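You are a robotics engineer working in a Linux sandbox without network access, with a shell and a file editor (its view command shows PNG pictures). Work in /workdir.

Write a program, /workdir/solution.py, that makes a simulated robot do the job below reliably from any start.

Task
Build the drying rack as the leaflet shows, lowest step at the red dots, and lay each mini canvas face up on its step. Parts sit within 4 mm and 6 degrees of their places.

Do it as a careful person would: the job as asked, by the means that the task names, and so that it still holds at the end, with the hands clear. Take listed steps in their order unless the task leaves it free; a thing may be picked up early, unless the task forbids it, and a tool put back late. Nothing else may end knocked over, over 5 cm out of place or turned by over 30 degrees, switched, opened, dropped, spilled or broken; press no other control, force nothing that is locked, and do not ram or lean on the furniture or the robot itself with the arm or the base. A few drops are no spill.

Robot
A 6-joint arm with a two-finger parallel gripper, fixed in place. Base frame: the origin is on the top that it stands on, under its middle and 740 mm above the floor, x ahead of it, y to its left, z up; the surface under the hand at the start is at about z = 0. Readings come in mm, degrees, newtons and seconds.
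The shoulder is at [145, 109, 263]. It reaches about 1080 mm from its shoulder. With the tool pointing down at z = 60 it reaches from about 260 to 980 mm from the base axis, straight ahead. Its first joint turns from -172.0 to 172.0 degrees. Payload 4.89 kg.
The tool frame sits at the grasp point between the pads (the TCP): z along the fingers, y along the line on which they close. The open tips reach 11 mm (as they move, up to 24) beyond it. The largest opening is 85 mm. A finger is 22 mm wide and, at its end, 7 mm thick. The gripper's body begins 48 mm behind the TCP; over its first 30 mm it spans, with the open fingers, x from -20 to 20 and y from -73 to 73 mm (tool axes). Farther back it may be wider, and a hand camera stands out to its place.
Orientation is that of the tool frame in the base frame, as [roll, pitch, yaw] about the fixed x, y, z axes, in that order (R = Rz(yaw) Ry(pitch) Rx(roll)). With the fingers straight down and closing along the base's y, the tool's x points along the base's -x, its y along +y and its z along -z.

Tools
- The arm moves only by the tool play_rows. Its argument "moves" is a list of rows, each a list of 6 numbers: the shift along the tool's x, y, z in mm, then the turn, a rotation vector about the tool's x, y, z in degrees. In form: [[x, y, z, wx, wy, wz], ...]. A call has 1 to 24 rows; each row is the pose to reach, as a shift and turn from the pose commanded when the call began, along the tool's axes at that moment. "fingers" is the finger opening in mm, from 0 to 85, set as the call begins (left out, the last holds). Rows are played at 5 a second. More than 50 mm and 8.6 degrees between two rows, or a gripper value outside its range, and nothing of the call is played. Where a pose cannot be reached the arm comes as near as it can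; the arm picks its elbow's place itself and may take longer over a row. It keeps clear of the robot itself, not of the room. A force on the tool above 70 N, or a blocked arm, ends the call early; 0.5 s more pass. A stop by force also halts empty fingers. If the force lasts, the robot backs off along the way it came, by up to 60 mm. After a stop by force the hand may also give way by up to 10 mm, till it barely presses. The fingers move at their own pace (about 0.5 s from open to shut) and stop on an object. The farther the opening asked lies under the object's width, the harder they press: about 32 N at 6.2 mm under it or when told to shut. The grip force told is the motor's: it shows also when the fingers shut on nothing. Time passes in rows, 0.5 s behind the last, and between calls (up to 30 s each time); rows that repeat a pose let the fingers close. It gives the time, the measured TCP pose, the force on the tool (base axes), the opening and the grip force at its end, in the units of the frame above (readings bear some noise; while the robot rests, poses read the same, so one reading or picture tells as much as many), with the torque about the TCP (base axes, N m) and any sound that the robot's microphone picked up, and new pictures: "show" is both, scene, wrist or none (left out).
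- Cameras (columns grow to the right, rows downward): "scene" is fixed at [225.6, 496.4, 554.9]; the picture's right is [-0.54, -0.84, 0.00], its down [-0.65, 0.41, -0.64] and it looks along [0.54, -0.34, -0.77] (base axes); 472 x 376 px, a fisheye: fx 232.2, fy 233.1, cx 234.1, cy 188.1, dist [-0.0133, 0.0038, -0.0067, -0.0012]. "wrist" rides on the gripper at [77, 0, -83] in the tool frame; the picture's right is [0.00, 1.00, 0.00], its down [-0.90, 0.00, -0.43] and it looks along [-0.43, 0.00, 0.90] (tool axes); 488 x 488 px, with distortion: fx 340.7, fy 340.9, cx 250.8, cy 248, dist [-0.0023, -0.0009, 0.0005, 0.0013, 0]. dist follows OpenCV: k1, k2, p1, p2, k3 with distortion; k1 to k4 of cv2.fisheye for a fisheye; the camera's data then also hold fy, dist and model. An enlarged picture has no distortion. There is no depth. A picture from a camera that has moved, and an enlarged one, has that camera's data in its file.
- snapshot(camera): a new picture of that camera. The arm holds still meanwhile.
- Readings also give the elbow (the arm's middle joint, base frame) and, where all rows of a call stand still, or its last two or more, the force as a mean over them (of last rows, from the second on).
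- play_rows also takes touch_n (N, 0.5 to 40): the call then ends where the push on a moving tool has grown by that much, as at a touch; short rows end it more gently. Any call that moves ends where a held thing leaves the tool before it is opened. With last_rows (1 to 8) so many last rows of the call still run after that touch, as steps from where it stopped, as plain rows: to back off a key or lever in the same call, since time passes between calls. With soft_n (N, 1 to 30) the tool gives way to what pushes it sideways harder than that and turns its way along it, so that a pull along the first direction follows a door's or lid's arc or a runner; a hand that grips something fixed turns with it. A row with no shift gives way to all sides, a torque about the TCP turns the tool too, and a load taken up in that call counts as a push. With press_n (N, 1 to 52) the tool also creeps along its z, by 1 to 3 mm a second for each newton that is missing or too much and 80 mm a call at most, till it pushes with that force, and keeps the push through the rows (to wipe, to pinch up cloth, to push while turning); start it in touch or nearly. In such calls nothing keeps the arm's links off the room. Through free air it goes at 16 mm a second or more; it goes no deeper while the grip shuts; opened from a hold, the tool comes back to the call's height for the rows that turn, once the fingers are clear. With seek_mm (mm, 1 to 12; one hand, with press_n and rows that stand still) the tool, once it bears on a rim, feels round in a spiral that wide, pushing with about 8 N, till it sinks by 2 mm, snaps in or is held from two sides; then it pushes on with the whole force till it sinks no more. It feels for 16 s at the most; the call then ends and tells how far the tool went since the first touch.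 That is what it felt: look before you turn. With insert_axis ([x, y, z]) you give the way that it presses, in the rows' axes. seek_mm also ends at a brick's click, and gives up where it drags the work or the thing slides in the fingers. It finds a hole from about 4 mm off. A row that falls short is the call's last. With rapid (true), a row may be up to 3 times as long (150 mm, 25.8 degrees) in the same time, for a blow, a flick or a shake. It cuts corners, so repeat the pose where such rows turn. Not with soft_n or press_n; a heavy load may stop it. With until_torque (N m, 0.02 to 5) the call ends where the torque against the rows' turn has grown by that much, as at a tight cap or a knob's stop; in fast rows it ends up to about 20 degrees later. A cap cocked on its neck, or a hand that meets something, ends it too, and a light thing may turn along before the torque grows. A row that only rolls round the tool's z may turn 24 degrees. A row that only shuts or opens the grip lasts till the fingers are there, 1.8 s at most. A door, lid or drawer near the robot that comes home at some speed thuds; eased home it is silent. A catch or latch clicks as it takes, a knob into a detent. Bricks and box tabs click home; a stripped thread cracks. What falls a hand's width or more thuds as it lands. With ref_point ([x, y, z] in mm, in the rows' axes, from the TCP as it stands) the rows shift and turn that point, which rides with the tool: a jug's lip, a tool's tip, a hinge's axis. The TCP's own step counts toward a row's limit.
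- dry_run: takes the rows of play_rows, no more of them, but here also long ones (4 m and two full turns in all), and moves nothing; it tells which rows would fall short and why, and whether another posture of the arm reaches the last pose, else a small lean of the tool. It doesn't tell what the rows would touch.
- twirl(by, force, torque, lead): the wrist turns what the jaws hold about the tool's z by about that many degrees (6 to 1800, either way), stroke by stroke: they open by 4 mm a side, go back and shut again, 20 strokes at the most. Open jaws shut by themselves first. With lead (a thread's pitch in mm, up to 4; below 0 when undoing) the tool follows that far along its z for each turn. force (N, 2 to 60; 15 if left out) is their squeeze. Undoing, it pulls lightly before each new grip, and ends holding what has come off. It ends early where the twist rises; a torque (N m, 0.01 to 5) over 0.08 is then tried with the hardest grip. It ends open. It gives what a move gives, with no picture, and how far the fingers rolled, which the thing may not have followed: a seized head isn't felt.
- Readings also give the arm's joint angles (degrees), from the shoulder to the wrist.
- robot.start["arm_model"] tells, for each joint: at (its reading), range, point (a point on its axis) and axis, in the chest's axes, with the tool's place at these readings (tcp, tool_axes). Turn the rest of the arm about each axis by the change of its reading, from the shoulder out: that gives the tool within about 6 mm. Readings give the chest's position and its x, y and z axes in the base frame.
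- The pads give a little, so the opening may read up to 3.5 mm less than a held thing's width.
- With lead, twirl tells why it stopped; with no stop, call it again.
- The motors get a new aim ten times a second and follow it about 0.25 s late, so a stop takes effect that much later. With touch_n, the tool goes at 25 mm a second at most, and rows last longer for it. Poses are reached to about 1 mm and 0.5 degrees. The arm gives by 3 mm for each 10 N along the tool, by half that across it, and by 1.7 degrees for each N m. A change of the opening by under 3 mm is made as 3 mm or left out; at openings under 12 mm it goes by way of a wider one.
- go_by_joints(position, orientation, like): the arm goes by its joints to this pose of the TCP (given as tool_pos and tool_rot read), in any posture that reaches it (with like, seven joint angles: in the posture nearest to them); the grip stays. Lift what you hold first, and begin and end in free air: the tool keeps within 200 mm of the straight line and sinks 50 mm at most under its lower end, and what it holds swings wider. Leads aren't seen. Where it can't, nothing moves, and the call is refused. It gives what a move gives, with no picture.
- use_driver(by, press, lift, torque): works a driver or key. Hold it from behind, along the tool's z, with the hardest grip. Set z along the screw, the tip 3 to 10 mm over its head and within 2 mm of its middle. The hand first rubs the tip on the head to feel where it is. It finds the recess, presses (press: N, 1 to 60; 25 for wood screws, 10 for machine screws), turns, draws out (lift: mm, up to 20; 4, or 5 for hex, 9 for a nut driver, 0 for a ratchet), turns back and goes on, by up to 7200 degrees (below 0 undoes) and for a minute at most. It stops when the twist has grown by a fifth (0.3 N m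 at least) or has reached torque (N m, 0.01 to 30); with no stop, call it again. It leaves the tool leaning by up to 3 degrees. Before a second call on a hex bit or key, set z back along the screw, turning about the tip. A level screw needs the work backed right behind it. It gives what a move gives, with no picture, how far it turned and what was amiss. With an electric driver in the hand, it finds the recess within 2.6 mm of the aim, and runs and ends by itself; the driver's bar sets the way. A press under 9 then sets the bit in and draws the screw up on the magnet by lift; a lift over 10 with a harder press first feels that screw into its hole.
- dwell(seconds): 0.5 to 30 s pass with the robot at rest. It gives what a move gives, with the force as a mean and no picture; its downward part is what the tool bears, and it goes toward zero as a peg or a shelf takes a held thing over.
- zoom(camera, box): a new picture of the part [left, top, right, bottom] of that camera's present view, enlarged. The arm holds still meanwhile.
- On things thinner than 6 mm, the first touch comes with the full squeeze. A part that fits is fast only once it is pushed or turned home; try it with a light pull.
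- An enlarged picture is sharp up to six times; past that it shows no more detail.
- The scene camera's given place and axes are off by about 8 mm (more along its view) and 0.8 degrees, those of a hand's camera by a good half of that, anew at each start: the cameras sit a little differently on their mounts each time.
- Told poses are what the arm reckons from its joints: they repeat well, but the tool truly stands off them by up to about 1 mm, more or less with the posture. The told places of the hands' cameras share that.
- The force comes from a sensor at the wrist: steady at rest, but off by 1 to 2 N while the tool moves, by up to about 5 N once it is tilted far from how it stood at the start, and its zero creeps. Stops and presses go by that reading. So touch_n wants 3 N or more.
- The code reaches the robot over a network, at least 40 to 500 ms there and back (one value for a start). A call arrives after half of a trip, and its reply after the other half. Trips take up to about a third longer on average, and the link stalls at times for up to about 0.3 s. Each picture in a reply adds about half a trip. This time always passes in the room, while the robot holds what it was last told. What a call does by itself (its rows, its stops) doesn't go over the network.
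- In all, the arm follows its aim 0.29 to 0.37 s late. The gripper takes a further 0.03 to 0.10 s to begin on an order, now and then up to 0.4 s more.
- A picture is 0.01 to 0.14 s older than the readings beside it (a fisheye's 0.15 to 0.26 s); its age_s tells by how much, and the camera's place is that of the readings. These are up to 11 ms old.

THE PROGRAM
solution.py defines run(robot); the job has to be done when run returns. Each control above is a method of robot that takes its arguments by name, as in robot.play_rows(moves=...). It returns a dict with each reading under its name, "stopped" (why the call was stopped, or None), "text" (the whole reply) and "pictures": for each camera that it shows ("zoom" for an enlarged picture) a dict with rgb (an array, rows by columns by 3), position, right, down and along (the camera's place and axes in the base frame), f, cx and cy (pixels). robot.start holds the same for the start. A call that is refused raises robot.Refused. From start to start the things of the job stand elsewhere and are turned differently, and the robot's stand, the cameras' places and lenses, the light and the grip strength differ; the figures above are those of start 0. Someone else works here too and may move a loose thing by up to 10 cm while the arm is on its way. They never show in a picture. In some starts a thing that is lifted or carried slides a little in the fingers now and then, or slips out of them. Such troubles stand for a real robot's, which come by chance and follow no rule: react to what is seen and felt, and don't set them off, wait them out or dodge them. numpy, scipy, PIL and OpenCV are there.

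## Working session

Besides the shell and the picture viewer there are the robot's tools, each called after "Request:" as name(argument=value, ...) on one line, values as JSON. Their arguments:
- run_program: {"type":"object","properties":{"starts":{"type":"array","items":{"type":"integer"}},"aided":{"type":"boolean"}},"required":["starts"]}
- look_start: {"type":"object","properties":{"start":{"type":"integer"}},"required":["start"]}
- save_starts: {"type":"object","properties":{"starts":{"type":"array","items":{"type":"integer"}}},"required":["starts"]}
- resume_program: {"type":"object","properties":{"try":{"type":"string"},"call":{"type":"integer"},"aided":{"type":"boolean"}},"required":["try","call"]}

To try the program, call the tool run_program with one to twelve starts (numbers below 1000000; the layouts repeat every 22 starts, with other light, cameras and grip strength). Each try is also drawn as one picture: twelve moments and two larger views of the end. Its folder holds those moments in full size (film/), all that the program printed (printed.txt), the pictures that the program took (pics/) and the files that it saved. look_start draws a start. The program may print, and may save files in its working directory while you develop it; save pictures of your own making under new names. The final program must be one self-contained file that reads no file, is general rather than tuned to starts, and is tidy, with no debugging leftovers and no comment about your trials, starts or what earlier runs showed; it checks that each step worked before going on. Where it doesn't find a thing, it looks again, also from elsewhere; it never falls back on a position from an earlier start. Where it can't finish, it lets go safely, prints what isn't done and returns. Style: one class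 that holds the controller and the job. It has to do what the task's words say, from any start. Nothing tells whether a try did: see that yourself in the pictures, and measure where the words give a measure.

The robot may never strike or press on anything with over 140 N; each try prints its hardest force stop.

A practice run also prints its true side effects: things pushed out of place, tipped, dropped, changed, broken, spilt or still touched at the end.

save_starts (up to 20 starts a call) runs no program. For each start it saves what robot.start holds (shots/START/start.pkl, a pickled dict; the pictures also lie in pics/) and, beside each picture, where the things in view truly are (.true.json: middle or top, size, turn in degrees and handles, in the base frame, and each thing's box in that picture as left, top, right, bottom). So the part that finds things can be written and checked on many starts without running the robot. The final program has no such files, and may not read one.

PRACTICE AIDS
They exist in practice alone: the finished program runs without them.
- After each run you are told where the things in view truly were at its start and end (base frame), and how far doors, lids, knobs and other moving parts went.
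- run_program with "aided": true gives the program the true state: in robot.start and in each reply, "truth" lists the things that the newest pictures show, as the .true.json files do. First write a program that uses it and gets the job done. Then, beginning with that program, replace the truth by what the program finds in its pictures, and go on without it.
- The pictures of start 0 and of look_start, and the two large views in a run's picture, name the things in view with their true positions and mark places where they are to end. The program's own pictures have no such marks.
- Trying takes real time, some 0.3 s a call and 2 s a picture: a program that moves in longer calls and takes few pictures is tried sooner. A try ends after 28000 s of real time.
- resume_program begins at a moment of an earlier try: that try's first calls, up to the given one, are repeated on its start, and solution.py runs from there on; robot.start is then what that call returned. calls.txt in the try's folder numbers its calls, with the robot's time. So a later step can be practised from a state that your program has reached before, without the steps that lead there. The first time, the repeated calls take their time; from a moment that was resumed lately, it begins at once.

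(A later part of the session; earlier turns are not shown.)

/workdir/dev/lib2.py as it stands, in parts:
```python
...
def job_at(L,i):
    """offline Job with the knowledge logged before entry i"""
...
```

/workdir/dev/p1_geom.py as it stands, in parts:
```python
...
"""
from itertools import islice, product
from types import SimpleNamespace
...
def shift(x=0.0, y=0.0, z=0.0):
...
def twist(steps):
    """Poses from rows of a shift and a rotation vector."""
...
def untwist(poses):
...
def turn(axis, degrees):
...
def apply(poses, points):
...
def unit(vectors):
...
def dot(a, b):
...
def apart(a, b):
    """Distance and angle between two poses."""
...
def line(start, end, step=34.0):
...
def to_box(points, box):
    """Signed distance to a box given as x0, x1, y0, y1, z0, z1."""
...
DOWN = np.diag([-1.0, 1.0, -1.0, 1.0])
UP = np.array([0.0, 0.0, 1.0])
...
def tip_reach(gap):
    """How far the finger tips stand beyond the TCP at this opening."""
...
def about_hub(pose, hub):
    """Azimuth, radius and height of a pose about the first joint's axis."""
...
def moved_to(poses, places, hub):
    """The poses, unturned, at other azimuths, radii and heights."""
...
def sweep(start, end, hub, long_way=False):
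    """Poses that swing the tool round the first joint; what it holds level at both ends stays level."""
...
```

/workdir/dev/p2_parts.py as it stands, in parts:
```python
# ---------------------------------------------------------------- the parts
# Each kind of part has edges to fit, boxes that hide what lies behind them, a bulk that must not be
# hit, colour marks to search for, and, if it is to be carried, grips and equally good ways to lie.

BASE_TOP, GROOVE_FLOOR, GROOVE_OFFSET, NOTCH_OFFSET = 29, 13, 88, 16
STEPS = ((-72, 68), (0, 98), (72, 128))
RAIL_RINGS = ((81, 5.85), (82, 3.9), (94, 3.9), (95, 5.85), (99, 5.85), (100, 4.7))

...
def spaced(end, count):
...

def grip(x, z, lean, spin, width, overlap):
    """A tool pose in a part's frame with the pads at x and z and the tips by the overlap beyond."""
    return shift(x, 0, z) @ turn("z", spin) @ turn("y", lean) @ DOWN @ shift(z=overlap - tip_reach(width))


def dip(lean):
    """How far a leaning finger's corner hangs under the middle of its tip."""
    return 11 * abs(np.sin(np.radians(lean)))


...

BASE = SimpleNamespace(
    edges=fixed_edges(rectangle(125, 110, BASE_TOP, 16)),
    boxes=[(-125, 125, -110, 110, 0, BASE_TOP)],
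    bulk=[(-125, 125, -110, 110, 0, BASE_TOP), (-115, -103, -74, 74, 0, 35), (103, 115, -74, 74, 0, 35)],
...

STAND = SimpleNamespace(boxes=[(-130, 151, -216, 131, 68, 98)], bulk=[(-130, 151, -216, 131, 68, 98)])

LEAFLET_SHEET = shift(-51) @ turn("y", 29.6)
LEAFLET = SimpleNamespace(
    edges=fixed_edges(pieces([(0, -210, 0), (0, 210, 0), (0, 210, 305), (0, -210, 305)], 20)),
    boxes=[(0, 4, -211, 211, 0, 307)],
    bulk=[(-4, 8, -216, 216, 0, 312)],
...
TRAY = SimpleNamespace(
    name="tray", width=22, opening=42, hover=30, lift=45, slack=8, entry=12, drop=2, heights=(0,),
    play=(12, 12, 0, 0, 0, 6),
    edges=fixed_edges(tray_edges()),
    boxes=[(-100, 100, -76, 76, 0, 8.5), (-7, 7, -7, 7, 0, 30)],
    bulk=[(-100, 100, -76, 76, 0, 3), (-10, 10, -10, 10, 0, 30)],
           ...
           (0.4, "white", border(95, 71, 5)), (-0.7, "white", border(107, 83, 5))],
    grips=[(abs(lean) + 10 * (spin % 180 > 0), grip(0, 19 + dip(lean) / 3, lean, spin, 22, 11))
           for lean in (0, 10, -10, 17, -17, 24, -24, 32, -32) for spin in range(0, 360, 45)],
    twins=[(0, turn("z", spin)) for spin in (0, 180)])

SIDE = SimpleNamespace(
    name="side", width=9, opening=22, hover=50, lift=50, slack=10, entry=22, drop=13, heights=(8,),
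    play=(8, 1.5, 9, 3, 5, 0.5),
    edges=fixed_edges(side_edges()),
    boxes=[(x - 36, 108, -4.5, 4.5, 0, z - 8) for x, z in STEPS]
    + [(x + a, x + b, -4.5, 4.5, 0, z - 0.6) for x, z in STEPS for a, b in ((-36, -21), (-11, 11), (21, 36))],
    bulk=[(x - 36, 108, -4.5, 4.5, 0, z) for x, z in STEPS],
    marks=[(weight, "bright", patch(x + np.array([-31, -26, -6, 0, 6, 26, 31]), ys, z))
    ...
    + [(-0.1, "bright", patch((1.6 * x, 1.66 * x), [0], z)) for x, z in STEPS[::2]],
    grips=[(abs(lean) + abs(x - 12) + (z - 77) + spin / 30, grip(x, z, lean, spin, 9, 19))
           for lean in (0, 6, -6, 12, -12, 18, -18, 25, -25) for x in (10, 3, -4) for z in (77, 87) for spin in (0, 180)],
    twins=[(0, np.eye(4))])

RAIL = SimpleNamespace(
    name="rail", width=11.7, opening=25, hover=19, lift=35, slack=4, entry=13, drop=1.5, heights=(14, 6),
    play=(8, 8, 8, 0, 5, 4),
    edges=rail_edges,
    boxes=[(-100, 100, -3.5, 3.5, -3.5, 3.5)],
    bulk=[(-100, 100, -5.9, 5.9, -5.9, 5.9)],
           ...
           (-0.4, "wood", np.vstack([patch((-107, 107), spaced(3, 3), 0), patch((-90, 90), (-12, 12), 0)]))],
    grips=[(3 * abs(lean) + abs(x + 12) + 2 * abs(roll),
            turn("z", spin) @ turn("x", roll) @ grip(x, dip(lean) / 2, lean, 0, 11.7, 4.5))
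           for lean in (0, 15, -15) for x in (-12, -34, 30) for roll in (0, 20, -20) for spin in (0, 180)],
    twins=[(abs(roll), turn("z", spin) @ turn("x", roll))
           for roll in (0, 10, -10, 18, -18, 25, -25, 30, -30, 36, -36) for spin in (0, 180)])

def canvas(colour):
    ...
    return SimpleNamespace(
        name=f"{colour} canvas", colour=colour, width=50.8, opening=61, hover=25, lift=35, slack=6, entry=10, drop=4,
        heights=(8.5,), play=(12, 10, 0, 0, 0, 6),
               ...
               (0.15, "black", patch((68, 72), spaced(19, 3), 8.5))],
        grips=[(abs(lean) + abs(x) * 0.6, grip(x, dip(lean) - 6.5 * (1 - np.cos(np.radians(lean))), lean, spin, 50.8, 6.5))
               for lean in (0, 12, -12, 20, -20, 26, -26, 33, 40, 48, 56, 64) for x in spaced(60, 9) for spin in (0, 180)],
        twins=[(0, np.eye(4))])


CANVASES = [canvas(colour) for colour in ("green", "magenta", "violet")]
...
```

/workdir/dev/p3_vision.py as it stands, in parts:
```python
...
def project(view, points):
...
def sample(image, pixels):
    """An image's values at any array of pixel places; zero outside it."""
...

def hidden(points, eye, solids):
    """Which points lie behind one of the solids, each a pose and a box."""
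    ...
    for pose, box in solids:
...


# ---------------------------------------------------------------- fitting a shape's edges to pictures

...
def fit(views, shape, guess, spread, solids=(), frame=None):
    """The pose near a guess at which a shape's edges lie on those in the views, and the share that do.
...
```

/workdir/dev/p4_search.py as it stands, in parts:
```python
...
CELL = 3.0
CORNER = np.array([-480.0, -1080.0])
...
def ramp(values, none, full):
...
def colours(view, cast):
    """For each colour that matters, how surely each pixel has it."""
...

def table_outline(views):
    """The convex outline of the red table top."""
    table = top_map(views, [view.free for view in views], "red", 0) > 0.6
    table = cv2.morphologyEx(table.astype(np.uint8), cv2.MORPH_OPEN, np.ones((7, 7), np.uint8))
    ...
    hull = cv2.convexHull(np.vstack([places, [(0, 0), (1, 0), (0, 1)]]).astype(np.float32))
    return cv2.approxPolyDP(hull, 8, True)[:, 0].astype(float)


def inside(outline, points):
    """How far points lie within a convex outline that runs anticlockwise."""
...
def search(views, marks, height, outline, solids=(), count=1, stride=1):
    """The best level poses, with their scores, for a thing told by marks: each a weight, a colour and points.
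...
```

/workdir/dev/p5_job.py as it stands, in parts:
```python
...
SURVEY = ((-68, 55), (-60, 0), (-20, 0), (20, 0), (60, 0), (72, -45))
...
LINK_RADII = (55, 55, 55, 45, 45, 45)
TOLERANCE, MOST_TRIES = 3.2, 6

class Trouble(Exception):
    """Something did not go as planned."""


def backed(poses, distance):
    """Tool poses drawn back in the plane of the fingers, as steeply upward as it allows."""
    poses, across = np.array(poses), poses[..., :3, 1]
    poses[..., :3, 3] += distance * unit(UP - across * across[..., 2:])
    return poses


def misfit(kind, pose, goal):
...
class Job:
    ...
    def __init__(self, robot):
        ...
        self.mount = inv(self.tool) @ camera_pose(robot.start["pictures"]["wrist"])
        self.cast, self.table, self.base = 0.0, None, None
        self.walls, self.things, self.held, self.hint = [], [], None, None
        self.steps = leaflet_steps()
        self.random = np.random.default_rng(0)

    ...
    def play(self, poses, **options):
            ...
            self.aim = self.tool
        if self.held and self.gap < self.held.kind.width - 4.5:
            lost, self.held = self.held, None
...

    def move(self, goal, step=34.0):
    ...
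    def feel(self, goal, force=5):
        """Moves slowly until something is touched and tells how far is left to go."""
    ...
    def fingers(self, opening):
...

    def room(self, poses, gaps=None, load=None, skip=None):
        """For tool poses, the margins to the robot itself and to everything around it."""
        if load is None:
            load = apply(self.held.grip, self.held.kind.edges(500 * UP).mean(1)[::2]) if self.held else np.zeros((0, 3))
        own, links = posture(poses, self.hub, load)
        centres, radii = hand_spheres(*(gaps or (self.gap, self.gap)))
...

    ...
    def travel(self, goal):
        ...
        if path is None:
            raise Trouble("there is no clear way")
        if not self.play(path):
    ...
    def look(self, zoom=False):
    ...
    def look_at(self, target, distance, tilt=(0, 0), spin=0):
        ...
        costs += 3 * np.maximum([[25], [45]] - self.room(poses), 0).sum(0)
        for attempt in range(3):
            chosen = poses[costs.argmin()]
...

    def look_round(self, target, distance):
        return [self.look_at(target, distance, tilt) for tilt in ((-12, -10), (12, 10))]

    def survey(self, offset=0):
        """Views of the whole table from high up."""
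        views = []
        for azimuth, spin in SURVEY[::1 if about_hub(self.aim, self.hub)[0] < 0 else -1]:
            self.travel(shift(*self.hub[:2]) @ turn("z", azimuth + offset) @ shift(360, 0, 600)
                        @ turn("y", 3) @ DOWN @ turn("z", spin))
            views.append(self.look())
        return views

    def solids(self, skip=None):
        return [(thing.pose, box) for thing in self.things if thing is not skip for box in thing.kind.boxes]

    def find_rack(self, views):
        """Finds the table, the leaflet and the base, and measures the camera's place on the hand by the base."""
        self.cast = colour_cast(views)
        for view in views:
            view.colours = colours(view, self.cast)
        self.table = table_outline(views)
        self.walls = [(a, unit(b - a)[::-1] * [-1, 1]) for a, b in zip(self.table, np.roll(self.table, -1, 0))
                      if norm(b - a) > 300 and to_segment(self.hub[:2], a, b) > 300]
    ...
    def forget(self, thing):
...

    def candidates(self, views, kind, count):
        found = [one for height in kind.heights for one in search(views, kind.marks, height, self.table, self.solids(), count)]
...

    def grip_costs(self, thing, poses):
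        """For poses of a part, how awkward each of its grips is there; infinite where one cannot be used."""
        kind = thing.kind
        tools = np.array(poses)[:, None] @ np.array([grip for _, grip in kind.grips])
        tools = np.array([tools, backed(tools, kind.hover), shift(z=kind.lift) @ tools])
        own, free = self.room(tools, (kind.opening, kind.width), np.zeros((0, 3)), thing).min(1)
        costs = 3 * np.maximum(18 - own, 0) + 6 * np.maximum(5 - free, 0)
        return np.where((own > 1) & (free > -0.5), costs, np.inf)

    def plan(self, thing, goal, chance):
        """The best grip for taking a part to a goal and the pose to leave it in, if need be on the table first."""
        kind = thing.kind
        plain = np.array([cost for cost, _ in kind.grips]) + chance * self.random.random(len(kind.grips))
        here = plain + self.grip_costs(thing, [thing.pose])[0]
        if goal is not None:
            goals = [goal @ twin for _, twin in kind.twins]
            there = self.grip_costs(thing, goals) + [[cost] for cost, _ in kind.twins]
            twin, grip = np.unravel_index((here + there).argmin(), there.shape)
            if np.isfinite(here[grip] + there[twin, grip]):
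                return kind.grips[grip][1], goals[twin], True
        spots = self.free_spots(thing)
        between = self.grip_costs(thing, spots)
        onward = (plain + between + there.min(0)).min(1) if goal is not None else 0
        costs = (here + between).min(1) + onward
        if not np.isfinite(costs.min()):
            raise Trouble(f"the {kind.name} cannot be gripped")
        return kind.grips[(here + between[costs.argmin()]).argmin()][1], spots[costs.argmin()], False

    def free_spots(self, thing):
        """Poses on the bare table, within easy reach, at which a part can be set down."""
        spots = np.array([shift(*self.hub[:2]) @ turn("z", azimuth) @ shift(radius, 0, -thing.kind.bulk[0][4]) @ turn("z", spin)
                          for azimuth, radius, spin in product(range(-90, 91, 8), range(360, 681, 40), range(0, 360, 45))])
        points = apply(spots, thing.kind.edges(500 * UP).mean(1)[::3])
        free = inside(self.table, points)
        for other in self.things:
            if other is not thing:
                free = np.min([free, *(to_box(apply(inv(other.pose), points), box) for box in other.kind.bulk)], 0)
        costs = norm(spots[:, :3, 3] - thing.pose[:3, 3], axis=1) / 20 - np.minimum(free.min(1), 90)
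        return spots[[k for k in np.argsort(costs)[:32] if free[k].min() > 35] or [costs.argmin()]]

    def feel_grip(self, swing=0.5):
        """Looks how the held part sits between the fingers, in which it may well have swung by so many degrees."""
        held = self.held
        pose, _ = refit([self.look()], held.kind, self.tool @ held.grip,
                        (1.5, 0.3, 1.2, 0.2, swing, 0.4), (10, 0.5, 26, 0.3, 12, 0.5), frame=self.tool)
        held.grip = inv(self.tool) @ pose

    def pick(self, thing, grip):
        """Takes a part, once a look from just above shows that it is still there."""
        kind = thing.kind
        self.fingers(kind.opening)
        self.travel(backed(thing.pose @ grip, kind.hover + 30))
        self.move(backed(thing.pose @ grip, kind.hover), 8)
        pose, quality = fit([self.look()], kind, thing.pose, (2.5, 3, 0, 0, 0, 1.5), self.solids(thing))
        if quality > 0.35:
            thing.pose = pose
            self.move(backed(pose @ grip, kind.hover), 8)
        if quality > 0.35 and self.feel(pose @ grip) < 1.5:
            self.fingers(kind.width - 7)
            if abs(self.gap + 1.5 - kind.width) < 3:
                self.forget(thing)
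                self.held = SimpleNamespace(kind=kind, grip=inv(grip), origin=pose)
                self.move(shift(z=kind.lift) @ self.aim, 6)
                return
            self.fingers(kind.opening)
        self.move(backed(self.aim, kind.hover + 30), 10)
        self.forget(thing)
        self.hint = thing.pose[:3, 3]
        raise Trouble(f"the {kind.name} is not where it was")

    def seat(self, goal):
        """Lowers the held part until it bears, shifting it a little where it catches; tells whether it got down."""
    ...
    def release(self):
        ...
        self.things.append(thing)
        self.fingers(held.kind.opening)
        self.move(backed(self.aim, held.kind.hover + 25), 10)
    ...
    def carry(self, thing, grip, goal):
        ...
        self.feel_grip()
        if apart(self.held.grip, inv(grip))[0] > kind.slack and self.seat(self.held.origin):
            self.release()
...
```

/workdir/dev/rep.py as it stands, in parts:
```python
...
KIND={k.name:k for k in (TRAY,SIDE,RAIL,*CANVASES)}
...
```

View /workdir/runs/017_start17/film.png

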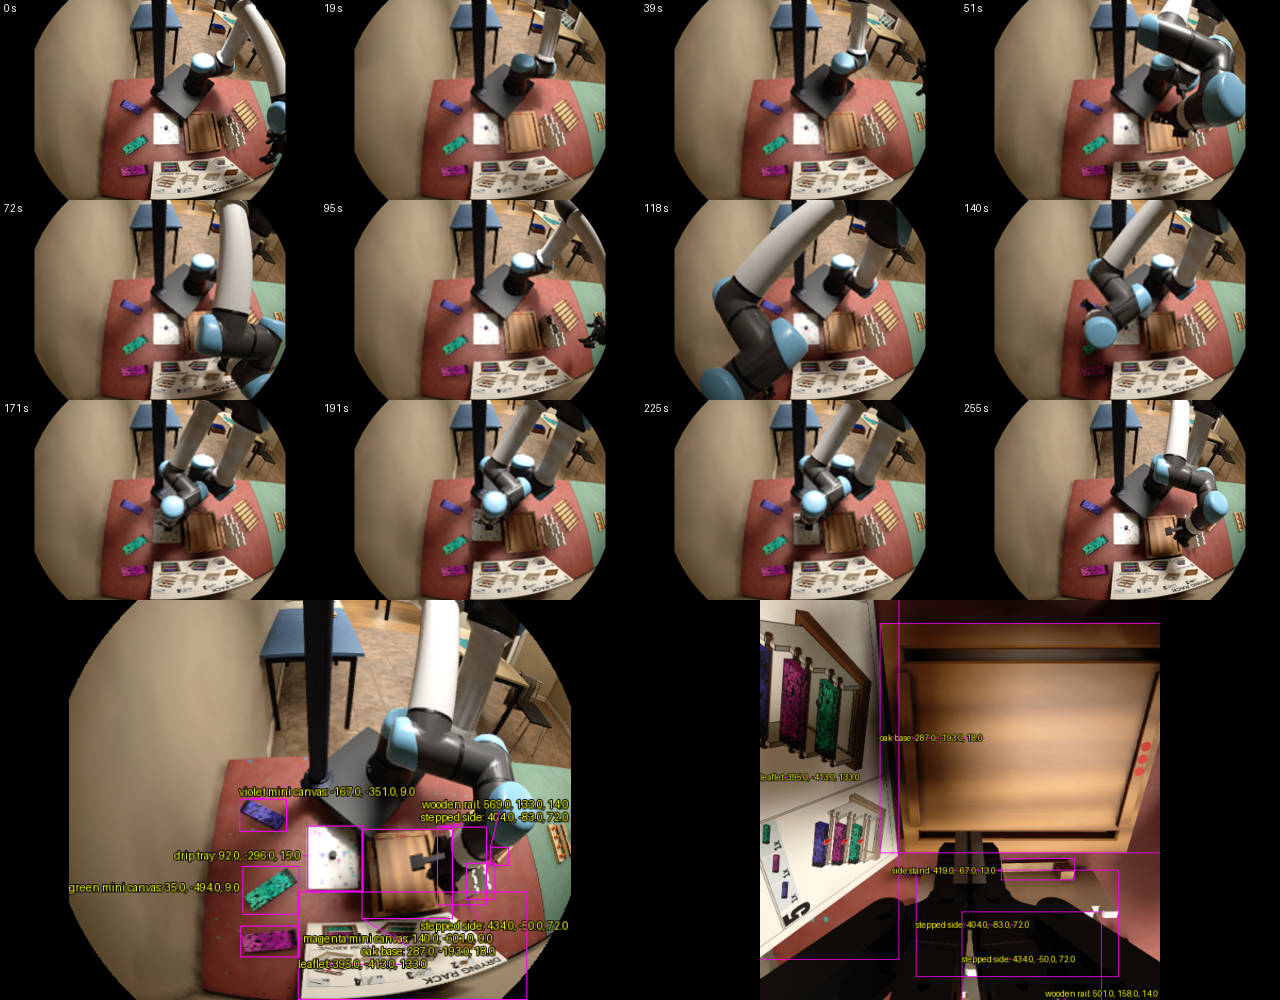

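```bash
cd /workdir && cp -r dev dev_v1 && python3 - <<'E'
import re
p='dev/p2_parts.py'; s=open(p).read()
s=s.replace('''# Each kind of part has edges to fit, boxes that hide what lies behind them, a bulk that must not be
# hit, colour marks to search for, and, if it is to be carried, grips and equally good ways to lie.
''','''# Each kind of thing has edges to fit, boxes that hide what lies behind them, a bulk that must not be
# hit, and colour marks to search for. A part that is carried also has:
#   grips    cost, tool pose and width of each way to hold it, with spare as the extra opening
#   twins    cost and pose of the equally good ways to lie in its place
#   rests    poses in which it can be set down on the table for a new grip
#   heights  where its origin may be while it waits; play: how far it may be off once placed
#   hover, lift, entry  how far above it the hand looks, how far it is raised, where the slow descent begins
#   slack, drop  how far it may slide in the fingers, and how far above its place it may be let go
''')
s=s.replace('''def grip(x, z, lean, spin, width, overlap):
    """A tool pose in a part's frame with the pads at x and z and the tips by the overlap beyond."""
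    return shift(x, 0, z) @ turn("z", spin) @ turn("y", lean) @ DOWN @ shift(z=overlap - tip_reach(width))


def dip(lean):
    """How far a leaning finger's corner hangs under the middle of its tip."""
    return 11 * abs(np.sin(np.radians(lean)))
''','''def grip(cost, frame, lean, width, overlap):
    """A grip with the pads at a frame's origin and the tips by the overlap beyond."""
    return cost, frame @ turn("y", lean) @ DOWN @ shift(z=overlap - tip_reach(width)), width


def dip(lean):
    """How far a leaning finger's corner hangs under the middle of its tip."""
    return 11 * abs(np.sin(np.radians(lean)))


def low_grip(cost, frame, lean, width, depth):
    """A grip in which the fingers' lowest corners reach a depth under a frame's origin."""
    return grip(cost, frame @ shift(z=dip(lean) - depth * (1 - np.cos(np.radians(lean)))), lean, width, depth)
''')
s=s.replace('''BASE = SimpleNamespace(
    edges=''','''BASE = SimpleNamespace(
    colour="wood",
    edges=''')
s=s.replace('STAND = SimpleNamespace(boxes=[(-130, 151, -216, 131, 68, 98)], bulk=[(-130, 151, -216, 131, 68, 98)])','STAND = SimpleNamespace(colour="black", boxes=[PLATE], bulk=[PLATE])')
s=s.replace('BASE_TOP, GROOVE_FLOOR, GROOVE_OFFSET, NOTCH_OFFSET = 29, 13, 88, 16\n','BASE_TOP, GROOVE_FLOOR, GROOVE_OFFSET, NOTCH_OFFSET = 29, 13, 88, 16\nPLATE = (-130, 151, -216, 131, 68, 98)\n')
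s=s.replace('''LEAFLET = SimpleNamespace(
    edges=''','''LEAFLET = SimpleNamespace(
    colour="white",
    edges=''')
s=s.replace('name="tray", width=22, opening=42,','name="tray", colour="white", spare=20,')
s=s.replace('''    grips=[(abs(lean) + 10 * (spin % 180 > 0), grip(0, 19 + dip(lean) / 3, lean, spin, 22, 11))
           for lean in (0, 10, -10, 17, -17, 24, -24, 32, -32) for spin in range(0, 360, 45)],
    twins=[(0, turn("z", spin)) for spin in (0, 180)])''','''    grips=[grip(abs(lean) + 10 * (spin % 180 > 0), shift(z=19 + dip(lean) / 3) @ turn("z", spin), lean, 22, 11)
           for lean in (0, 10, -10, 17, -17, 24, -24, 32, -32) for spin in range(0, 360, 45)],
    twins=[(0, turn("z", spin)) for spin in (0, 180)],
    rests=[np.eye(4)])''')
s=s.replace('name="side", width=9, opening=22,','name="side", colour="white", spare=13,')
s=s.replace('bulk=[(x - 36, 108, -4.5, 4.5, 0, z) for x, z in STEPS],','bulk=[(x - 36, x + 36, -4.5, 4.5, 0, z) for x, z in STEPS],')
s=s.replace('''    grips=[(abs(lean) + abs(x - 12) + (z - 77) + spin / 30, grip(x, z, lean, spin, 9, 19))
           for lean in (0, 6, -6, 12, -12, 18, -18, 25, -25) for x in (10, 3, -4) for z in (77, 87) for spin in (0, 180)],
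    twins=[(0, np.eye(4))])''','''    grips=[grip(abs(lean) + abs(x - 12) + (z - 77) + spin / 30, shift(x, 0, z) @ turn("z", spin), lean, 9, 19)
           for lean in (0, 6, -6, 12, -12, 18, -18, 25, -25) for x in (10, 3, -4) for z in (77, 87) for spin in (0, 180)]
    + [low_grip(250 + abs(abs(lean) - 40) + 20 * (lean < 0),
                shift(72, 0, 112) @ turn("x", face) @ turn("z", spin), lean, 72, 3.5)
       for face, spin, lean in product((90, -90), (90, -90), (0, 15, -15, 30, -30, 40, -40, 50, -50, 60))],
    twins=[(0, np.eye(4))],
    rests=[shift(z=4.5) @ turn("x", face) @ shift(z=-60) for face in (90, -90)])''')
s=s.replace('name="rail", width=11.7, opening=25,','name="rail", colour="walnut", spare=13,')
s=s.replace('''    grips=[(3 * abs(lean) + abs(x + 12) + 2 * abs(roll),
            turn("z", spin) @ turn("x", roll) @ grip(x, dip(lean) / 2, lean, 0, 11.7, 4.5))
''','''    grips=[grip(3 * abs(lean) + abs(x + 12) + 2 * abs(roll),
                turn("z", spin) @ turn("x", roll) @ shift(x, 0, dip(lean) / 2), lean, 11.7, 4.5)
''')
s=s.replace('''for roll in (0, 10, -10, 18, -18, 25, -25, 30, -30, 36, -36) for spin in (0, 180)])''','''for roll in (0, 10, -10, 18, -18, 25, -25, 30, -30, 36, -36) for spin in (0, 180)],
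    rests=[shift(z=6)])''')
s=s.replace('colour=colour, width=50.8, opening=61,','colour=colour, spare=10,')
s=s.replace('''        grips=[(abs(lean) + abs(x) * 0.6, grip(x, dip(lean) - 6.5 * (1 - np.cos(np.radians(lean))), lean, spin, 50.8, 6.5))
               for lean in (0, 12, -12, 20, -20, 26, -26, 33, 40, 48, 56, 64) for x in spaced(60, 9) for spin in (0, 180)],
        twins=[(0, np.eye(4))])''','''        grips=[low_grip(abs(lean) + abs(x) * 0.6, shift(x) @ turn("z", spin), lean, 50.8, 6.5)
               for lean in (0, 12, -12, 20, -20, 26, -26, 33, 40, 48, 56, 64) for x in spaced(60, 9) for spin in (0, 180)]
        + [low_grip(80 + abs(abs(lean) - 45), turn("x", roll) @ turn("z", spin) @ shift(x), lean, width, depth)
           for roll, width, depth in ((180, 50.8, 6.5), (90, 17, 0), (-90, 17, 0))
           for spin, x, lean in product((0, 180), (-30, 30, 55), (0, 20, -20, 35, 45, 55))],
        twins=[(0, np.eye(4))],
        rests=[shift(z=8.5), shift(z=76) @ turn("y", 90), shift(z=76) @ turn("y", -90)])''')
open(p,'w').write(s)
E
cat > /tmp/a.py <<'E'
exec(open('/workdir/dev/lib2.py').read())
new={k:v for k,v in KIND.items()}
old={}
exec(''.join(open(f'/workdir/dev_v1/{n}.py').read() for n in ('p1_geom','p2_parts')),old)
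for a,b in ((TRAY,old['TRAY']),(SIDE,old['SIDE']),(RAIL,old['RAIL']),(CANVASES[0],old['CANVASES'][0])):
    print(len(a.grips),len(b.grips),max(abs(x[1]-y[1]).max()+abs(x[0]-y[0]) for x,y in zip(a.grips,b.grips)))
for c,p,w in CANVASES[0].grips[216:234]: print(c,p[:3,3],p[:3,2],p[:3,0])
for c,p,w in SIDE.grips[108:118]: print(c,p[:3,3],p[:3,2],p[:3,0],p[:3,1])
E
python3 /tmp/a.py
```

```text
72 72 0.0
148 108 0.0
54 54 7.105427357601002e-15
324 216 0.0
125 [-30.   -0.  -13.9] [0. 0. 1.] [-1.  0.  0.]
105 [-25.2  -0.  -16.4] [-0.3  0.   0.9] [-0.9 -0.  -0.3]
105 [-34.8  -0.  -16.4] [0.3 0.  0.9] [-0.9  0.   0.3]
90 [-22.   -0.  -16.5] [-0.6  0.   0.8] [-0.8 -0.  -0.6]
80 [-20.2  -0.  -15.7] [-0.7  0.   0.7] [-0.7 -0.  -0.7]
90 [-18.6  -0.  -14.2] [-0.8  0.   0.6] [-0.6 -0.  -0.8]
125 [ 30.   -0.  -13.9] [0. 0. 1.] [-1.  0.  0.]
105 [ 34.8  -0.  -16.4] [-0.3  0.   0.9] [-0.9 -0.  -0.3]
105 [ 25.2  -0.  -16.4] [0.3 0.  0.9] [-0.9  0.   0.3]
90 [ 38.   -0.  -16.5] [-0.6  0.   0.8] [-0.8 -0.  -0.6]
80 [ 39.8  -0.  -15.7] [-0.7  0.   0.7] [-0.7 -0.  -0.7]
90 [ 41.4  -0.  -14.2] [-0.8  0.   0.6] [-0.6 -0.  -0.8]
125 [ 55.   -0.  -13.9] [0. 0. 1.] [-1.  0.  0.]
105 [ 59.8  -0.  -16.4] [-0.3  0.   0.9] [-0.9 -0.  -0.3]
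105 [ 50.2  -0.  -16.4] [0.3 0.  0.9] [-0.9  0.   0.3]
90 [ 63.   -0.  -16.5] [-0.6  0.   0.8] [-0.8 -0.  -0.6]
80 [ 64.8  -0.  -15.7] [-0.7  0.   0.7] [-0.7 -0.  -0.7]
90 [ 66.4  -0.  -14.2] [-0.8  0.   0.6] [-0.6 -0.  -0.8]
290 [ 72.  -11.7 112. ] [ 0.  1. -0.] [-0. -0. -1.] [-1.  0.  0.]
275 [ 72. -14. 115.] [-0.   1.  -0.3] [-0.  -0.3 -1. ] [-1.  0.  0.]
295 [ 72. -14. 109.] [0.  1.  0.3] [-0.   0.3 -1. ] [-1.  0.  0.]
260 [ 72.  -15.1 117.8] [-0.   0.9 -0.5] [-0.  -0.5 -0.9] [-1.  0.  0.]
280 [ 72.  -15.1 106.2] [0.  0.9 0.5] [-0.   0.5 -0.9] [-1.  0.  0.]
250 [ 72.  -15.2 119.5] [-0.   0.8 -0.6] [-0.  -0.6 -0.8] [-1.  0.  0.]
270 [ 72.  -15.2 104.5] [0.  0.8 0.6] [-0.   0.6 -0.8] [-1.  0.  0.]
260 [ 72.  -14.7 120.9] [-0.   0.6 -0.8] [-0.  -0.8 -0.6] [-1.  0.  0.]
280 [ 72.  -14.7 103.1] [0.  0.6 0.8] [-0.   0.8 -0.6] [-1.  0.  0.]
270 [ 72.  -13.6 122.1] [-0.   0.5 -0.9] [-0.  -0.9 -0.5] [-1.  0.  0.]
```

```bash
cd /workdir && python3 - <<'E'
p='dev/p3_vision.py'; s=open(p).read()
a=s.index('def hidden('); b=s.index('# ---------------------------------------------------------------- fitting')
s=s[:a]+'''def first_hit(points, eye, solids):
    """At what share of the way from the eye to each point a solid, given as a pose and a box, comes first."""
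    shares = np.full(len(points), np.inf)
    for pose, box in solids:
        start, ends = apply(inv(pose), [eye]), apply(inv(pose), points)
        ray = ends - start + 1e-9
        low, high = (np.add(box[0::2], 0.3) - start) / ray, (np.add(box[1::2], -0.3) - start) / ray
        enters, leaves = np.maximum(np.minimum(low, high).max(1), 0), np.maximum(low, high).min(1)
        shares = np.where(enters < leaves, np.minimum(shares, enters), shares)
    return shares


def hidden(points, eye, solids):
    return first_hit(points, eye, solids) < 1


'''+s[b:]
open(p,'w').write(s)

p='dev/p4_search.py'; s=open(p).read()
s+='''

def skin(kind):
    """Points on a part's faces and their outward normals, each as long as the area that it stands for."""
    points, normals = [], []
    for box, axis, end in product(kind.bulk, range(3), (0, 1)):
        low, size = np.array(box[0::2]), np.subtract(box[1::2], box[0::2])
        shares = [(np.arange(count) + 0.5) / count for count in np.ceil(size / 15)]
        shares[axis] = [end]
        face = low + size * list(product(*shares))
        points += list(face)
        normals += [np.eye(3)[axis] * (2 * end - 1) * size.prod() / size[axis] / len(face)] * len(face)
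    return np.array(points), np.array(normals)


def evidence(view, colour, things):
    """For every other pixel: its ray, how far that runs to the table or a known thing, and whether it speaks
    for or against an unknown thing of the colour."""
    rows, columns = np.indices(view.free.shape)[:, ::2, ::2]
    rays = np.dstack([(np.dstack([columns, rows]) - view.centre) / view.focal, np.ones(rows.shape)])
    rays, eye = unit(rays.reshape(-1, 3)) @ view.camera[:3, :3].T, view.camera[:3, 3]
    alike, others = (first_hit(eye + rays, eye, [(thing.pose, box) for thing in things for box in thing.kind.bulk
                                                 if (thing.kind.colour == colour) == same]) for same in (True, False))
    depth = np.min([alike, others, eye[2] / np.maximum(-rays[:, 2], 0.05)], 0)
    votes = 2 * ramp(cv2.GaussianBlur(view.colours[colour], (0, 0), 2.5), 0.1, 0.6)[::2, ::2] - 1
    known = cv2.dilate((alike <= depth).reshape(rows.shape).astype(np.uint8), np.ones((3, 3), np.uint8))
    votes = np.where(known, np.minimum(votes, 0), votes) * view.free[::2, ::2]
    return rays, np.dstack([depth.reshape(rows.shape), cv2.GaussianBlur(votes, (0, 0), 1.5)]).astype(np.float32)


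def hunt(views, kind, things, outline, count=5):
    """Likely poses of a part that may lie anyhow: those in which it covers its colour in all the views."""
    random = np.random.default_rng(0)
    points, normals = skin(kind)
    middle = points.mean(0)
    seen = [evidence(view, kind.colour, things) for view in views]

    def score(poses):
        places = apply(poses, points - middle)
        facing, total = normals @ np.swapaxes(poses[:, :3, :3], 1, 2), 0
        for view, (_, layers) in zip(views, seen):
            to_eye = view.camera[:3, 3] - places
            distance = norm(to_eye, axis=-1)
            depth, votes = np.moveaxis(sample(layers, project(view, places) / 2), -1, 0)
            total += (np.maximum(dot(facing, to_eye), 0) / distance ** 3 * votes * (distance < depth + 4)).sum(1)
        return total - abs(total) * np.clip(-places[..., 2].min(1) / 40, 0, 1)

    seeds = []
    for view, (rays, layers) in zip(views, seen):
        depth, votes = layers.reshape(-1, 2).T
        places = view.camera[:3, 3] + rays * (depth - 160 * random.random(len(depth)) ** 2)[:, None]
        seeds += list(places[(votes > 0.5) & (inside(outline, places) > 0)])
    if not seeds:
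        return []
    turns = np.c_[90 * random.integers(4, size=8000) + random.normal(0, 15, 8000),
                  random.normal(0, 15, 8000), random.uniform(0, 360, 8000)]
    poses = twist(np.c_[random.choice(seeds, 8000), Rotation.from_euler("xyz", turns, True).as_rotvec(True)])
    scores = np.concatenate([score(some) for some in np.split(poses, 4)])
    for keep, size in zip(np.geomspace(150, 16, 16).astype(int), np.geomspace(14, 1, 16)):
        steps = random.normal(0, size, (keep, 24, 6)) * (random.random((keep, 24, 6)) < 0.6) * (np.arange(24) > 0)[:, None]
        families = poses[np.argsort(-scores)[:keep], None] @ twist(steps.reshape(-1, 6)).reshape(keep, 24, 4, 4)
        trials = score(families.reshape(-1, 4, 4)).reshape(keep, 24)
        poses, scores = families[np.arange(keep), trials.argmax(1)], trials.max(1)
    found = []
    for pose in poses[np.argsort(-scores)]:
        ends = apply(pose, points - middle)
        if all(norm(ends - apply(other, points), axis=1).max() > 12 for other in found):
            found.append(pose @ shift(*-middle))
    return found[:count]
'''
open(p,'w').write(s)

p='dev/p5_job.py'; s=open(p).read()
def rep(a,b,cnt=1):
    global s
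    assert s.count(a)>=1,a
    s=s.replace(a,b)
def func(name,new):
    global s
    a=s.index(f'    def {name}(')
    import re
    m=re.search(r'\n\n(    def |    # ---|\ndef )',s[a:])
    s=s[:a]+new.strip('\n')+s[a+m.start():]
rep('TOLERANCE, MOST_TRIES = 3.2, 6','HAND_MARKS = ((0, 0, 0), (0, 0, -240), (80, 0, -96))\nTOLERANCE, MOST_TRIES, LONGEST_SLIDE = 3.2, 8, 46')
rep('''    """Something did not go as planned."""
''','''    """Something did not go as planned."""


class NoWay(Trouble):
    """The arm has no clear way to a pose."""


def opening(kind, width):
    return min(width + kind.spare, 85)
''')
rep('''        self.cast, self.table, self.base = 0.0, None, None
        self.walls, self.things, self.held, self.hint = [], [], None, None
''','''        self.cast, self.table, self.bare, self.base = 0.0, None, None, None
        self.walls, self.things, self.shunned = [], [], []
        self.held, self.hint = None, None
''')
rep('self.gap < self.held.kind.width - 4.5','self.gap < self.held.width - 4.5')
rep('''    def room(self, poses, gaps=None, load=None, skip=None):
        """For tool poses, the margins to the robot itself and to everything around it."""
        if load is None:
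            load = apply(self.held.grip, self.held.kind.edges(500 * UP).mean(1)[::2]) if self.held else np.zeros((0, 3))
''','''    def room(self, poses, gaps=None, skip=None):
        """For tool poses, the margins to the robot itself and to everything around it."""
        load = apply(self.held.grip, self.held.kind.edges(500 * UP).mean(1)[::2]) if self.held else np.zeros((0, 3))
''')
func('routes','''
    def shun(self, poses):
        """An extra cost for tool poses like those to which no way was found."""
        marks = apply(poses, HAND_MARKS)
        return sum(200 * np.exp(-(norm(marks - apply(pose, HAND_MARKS), axis=-1).max(-1) / 60) ** 2) for pose in self.shunned)

    def routes(self, goal):
        """Ways out, up, round and down to a pose, the short ones first."""
        ends = np.array([self.aim, goal])
        places = np.array([about_hub(end, self.hub) for end in ends])
        heights = {tuple(np.maximum(places[:, 2], height)) for height in (110, 150, 190, 230, 270, 320, 380, 450, 520)}
        outward = [(*out, 0) for out in product((0, 70, 150, -80, -170), repeat=2)]
        outward += [(out, last, out) for out, last in product((70, 150), (0, 70))]
        for height, out, long_way in sorted(product(heights, outward, (False, True)),
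                                            key=lambda way: sum(way[0]) + np.abs(way[1]).sum() + 250 * way[2]):
            aside = moved_to(ends[0], places[0] + [0, out[2], 0], self.hub)
            up, over = moved_to(ends, np.c_[places[:, 0], places[:, 1] + out[:2], height], self.hub)
            legs = (line(ends[0], aside), line(aside, up), sweep(up, over, self.hub, long_way), line(over, goal))
            yield np.concatenate([leg for leg in legs if max(apart(leg[0], leg[-1])) > 1e-3] + [[goal]])
''')
rep('''            raise Trouble("there is no clear way")''','''            self.shunned.append(goal)
            raise NoWay("there is no clear way")''')
a=s.index('        for attempt in range(3):'); b=s.index('    def look_round')
s=s[:a]+'''        for _ in range(5):
            with suppress(NoWay):
                self.travel(poses[np.argmin(costs + self.shun(poses))])
                return self.look(zoom=True)
        raise NoWay("the place cannot be looked at")

'''+s[b:]
func('survey','''
    def survey(self, offset=0):
        """Views of the whole table from high up."""
        views = []
        for azimuth, spin in SURVEY[::1 if about_hub(self.aim, self.hub)[0] < 0 else -1]:
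            for nearer in (0, 6, 12):
                with suppress(NoWay):
                    self.travel(shift(*self.hub[:2]) @ turn("z", azimuth + offset - nearer * np.sign(azimuth))
                                @ shift(360, 0, 600) @ turn("y", 3) @ DOWN @ turn("z", spin))
                    views.append(self.look())
                    break
        if not views:
            raise NoWay("the table cannot be looked over")
        return views
''')
rep('''        self.table = table_outline(views)
''','''        self.table, self.bare = table_top(views)
''')
func('grip_costs','''
    def grip_costs(self, thing, poses):
        """For poses of a part, how awkward each of its grips is there; infinite where one cannot be used."""
        kind = thing.kind
        _, grips, widths = map(np.array, zip(*kind.grips))
        tools = np.array(poses)[:, None] @ grips
        costs = np.full(tools.shape[:2], np.inf)
        for width in set(widths):
            gaps = opening(kind, width), width
            usable = (widths == width) & (tools[..., 2, 2] < -0.3) & (abs(tools[..., 2, 1]) < 0.8)
            usable[usable] = (self.room(tools[usable], gaps, thing) > [[1], [-0.5]]).all(0)
            way = np.array([backed(tools[usable], distance) for distance in (0, kind.hover, kind.hover + 30)]
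                           + [shift(z=kind.lift + height) @ tools[usable] for height in (0, 80)])
            own, free = self.room(way, gaps, thing)
            awkward = (3 * np.maximum(18 - own[:-1].min(0), 0) + 6 * np.maximum(5 - free[:-1].min(0), 0)
                       + 2 * np.clip(20 - free[-1], 0, 30) + self.shun(way[2]))
            costs[usable] = np.where((own[:-1].min(0) > 1) & (free[:-1].min(0) > -0.5), awkward, np.inf)
        return costs
''')
func('plan','''
    def plan(self, thing, goal, chance):
        """The best grip for taking a part towards a goal, the pose to leave it in, and whether that is the goal;
        where no grip serves at both ends, the part is set down on the table on its way, once or twice."""
        kind = thing.kind
        plain = np.array([grip[0] for grip in kind.grips]) + chance * self.random.random(len(kind.grips))
        here = self.grip_costs(thing, [thing.pose])[0]
        poses = [goal @ twin for _, twin in kind.twins]
        onward = plain + self.grip_costs(thing, poses) + [[cost] for cost, _ in kind.twins]
        for stops in range(3):
            if np.isfinite(here + onward).any():
                pose, grip = np.unravel_index((here + onward).argmin(), onward.shape)
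                return kind.grips[grip], poses[pose], stops == 0
            if stops == 0:
                poses, effort = self.free_spots(thing)
                between = self.grip_costs(thing, poses)
            onward = plain + between + (effort + (between + onward.min(0)).min(1))[:, None]
        self.mislay(thing)
        raise Trouble(f"the {kind.name} cannot be gripped")
''')
func('free_spots','''
    def free_spots(self, thing):
        """Poses on the bare table, within easy reach, in which a part can be set down, and their costs."""
        places = np.array([shift(*self.hub[:2]) @ turn("z", azimuth) @ shift(radius)
                           for azimuth, radius in product(range(-90, 91, 4), range(340, 701, 20))])
        points = places[:, :3, 3]
        free = sample(self.bare, (points[:, 1::-1] - CORNER[::-1]) / CELL)
        for other in self.things:
            if other is not thing:
                free = np.min([free, *(to_box(apply(inv(other.pose), points), box) for box in other.kind.bulk)], 0)
        costs = norm(points - thing.pose[:3, 3], axis=1) / 30 + np.maximum(150 - free, 0)
        poses, efforts = [], []
        for _ in range(3):
            best = costs.argmin()
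            for spin, (k, rest) in product(range(0, 360, 30), enumerate(thing.kind.rests)):
                poses.append(places[best] @ turn("z", spin) @ rest)
                ends = apply(poses[-1], thing.kind.edges(500 * UP).mean(1))
                margin = sample(self.bare, (ends[:, 1::-1] - CORNER[::-1]) / CELL).min()
                efforts.append(costs[best] + 10 * max(25 - margin, 0) + 60 * (k > 0))
            costs[norm(points - points[best], axis=1) < 90] = np.inf
        return poses, np.array(efforts)
''')
func('pick','''
    def pick(self, thing, grip):
        """Takes a part, once a look from just above shows that it is still there."""
        kind, (_, hold, width) = thing.kind, grip
        self.fingers(opening(kind, width))
        self.travel(backed(thing.pose @ hold, kind.hover + 30))
        self.move(backed(thing.pose @ hold, kind.hover), 8)
        pose, quality = fit([self.look()], kind, thing.pose, (2.7, 2.7, 0, 0, 0, 1.5), self.solids(thing),
                            frame=shift(*thing.pose[:3, 3]))
        if quality > 0.35:
            thing.pose = pose
            self.move(backed(pose @ hold, kind.hover), 8)
        if quality > 0.35 and self.feel(pose @ hold) < 1.5:
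            self.fingers(width - 7)
            if abs(self.gap + 1.5 - width) < 3:
                self.forget(thing)
                self.held = SimpleNamespace(kind=kind, grip=inv(hold), width=width, origin=pose)
                self.move(shift(z=kind.lift) @ self.aim, 6)
                return
            self.fingers(opening(kind, width))
        self.move(backed(self.aim, kind.hover + 30), 10)
        self.mislay(thing)
        raise Trouble(f"the {kind.name} is not where it was")
''')
rep('self.fingers(held.kind.opening)','self.fingers(opening(held.kind, held.width))')
rep('apart(self.held.grip, inv(grip))[0] > kind.slack','apart(inv(self.held.grip), grip[1])[0] > kind.slack')
rep('''    def candidates(self''','''    def mislay(self, thing):
        """Forgets a part, but for the place where to look for it first."""
        self.forget(thing)
        self.hint = thing.pose[:3, 3]

    def candidates(self''')
open(p,'w').write(s)

p='dev/p4_search.py'; s=open(p).read()
rep('''def table_outline(views):
    """The convex outline of the red table top."""
''','''def table_top(views):
    """The convex outline of the red table top and, cell by cell, the distance to what is not bare table."""
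''')
rep('''    return cv2.approxPolyDP(hull, 8, True)[:, 0].astype(float)
''','''    bare = cv2.distanceTransform(cv2.morphologyEx(table, cv2.MORPH_CLOSE, np.ones((7, 7), np.uint8)), cv2.DIST_L2, 5)
    return cv2.approxPolyDP(hull, 8, True)[:, 0].astype(float), CELL * bare
''')
open(p,'w').write(s)
p='dev/p1_geom.py'; s=open(p).read()
rep('from itertools import','from contextlib import suppress\nfrom itertools import')
open(p,'w').write(s)
E
cat > /tmp/a.py <<'E'
exec(open('/workdir/dev/lib2.py').read())
import time
L=log('018_start12'); j=job_at(L,262)
j.things=[t for t in j.things if not(t.kind is SIDE and t.pose[1,3]>100)]
vs=[view(L,n) for n in (36,37)]
t0=time.time(); H=hunt(vs,SIDE,j.things,j.table); print(time.time()-t0)
out=[]
for h in H:
    t0=time.time(); p,q=fit(vs,SIDE,h,(6,6,6,5,5,4),j.solids(),frame=h@shift(10,0,52)); out.append((q,p,h))
    print(untwist(h),'q%.2f'%q,untwist(inv(h)@p),apply(p,[(0,0,64)]),np.degrees(np.arccos(p[2,2])),time.time()-t0)
q,p,h=max(out,key=lambda o:o[0])
cv2.imwrite('/tmp/m.png',np.hstack([draw(v,[(SIDE,h,(255,0,0)),(SIDE,p,(0,160,0))],k=1) for v in vs]+[cv2.cvtColor(cv2.resize((evidence(vs[0],'white',j.things)[1][...,1]*127+127).astype(np.uint8),(488,488)),cv2.COLOR_GRAY2RGB)])[...,::-1])
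E
python3 /tmp/a.py
```

```text
1.9797554016113281
[325.9 225.2  34.   82.    2.7  -2.1] q0.56 [-1.4 -1.3 -2.  -0.3 -1.1  5.5] [[323.9 163.7  41.7]] 81.68610081633072 0.2734091281890869
[321.1 225.5  34.3  82.5  -3.3   2.2] q0.56 [ 3.1 -0.6 -1.8 -0.   0.6 -0.4] [[323.8 163.8  42.1]] 82.49799849797844 0.2791178226470947
[326.6 225.3  42.8  93.9   1.9  -1.1] q0.51 [-2.7 -2.9 -2.5 -6.  -0.5  4.1] [[323.8 164.   42.5]] 87.9285119109702 0.23377346992492676
```

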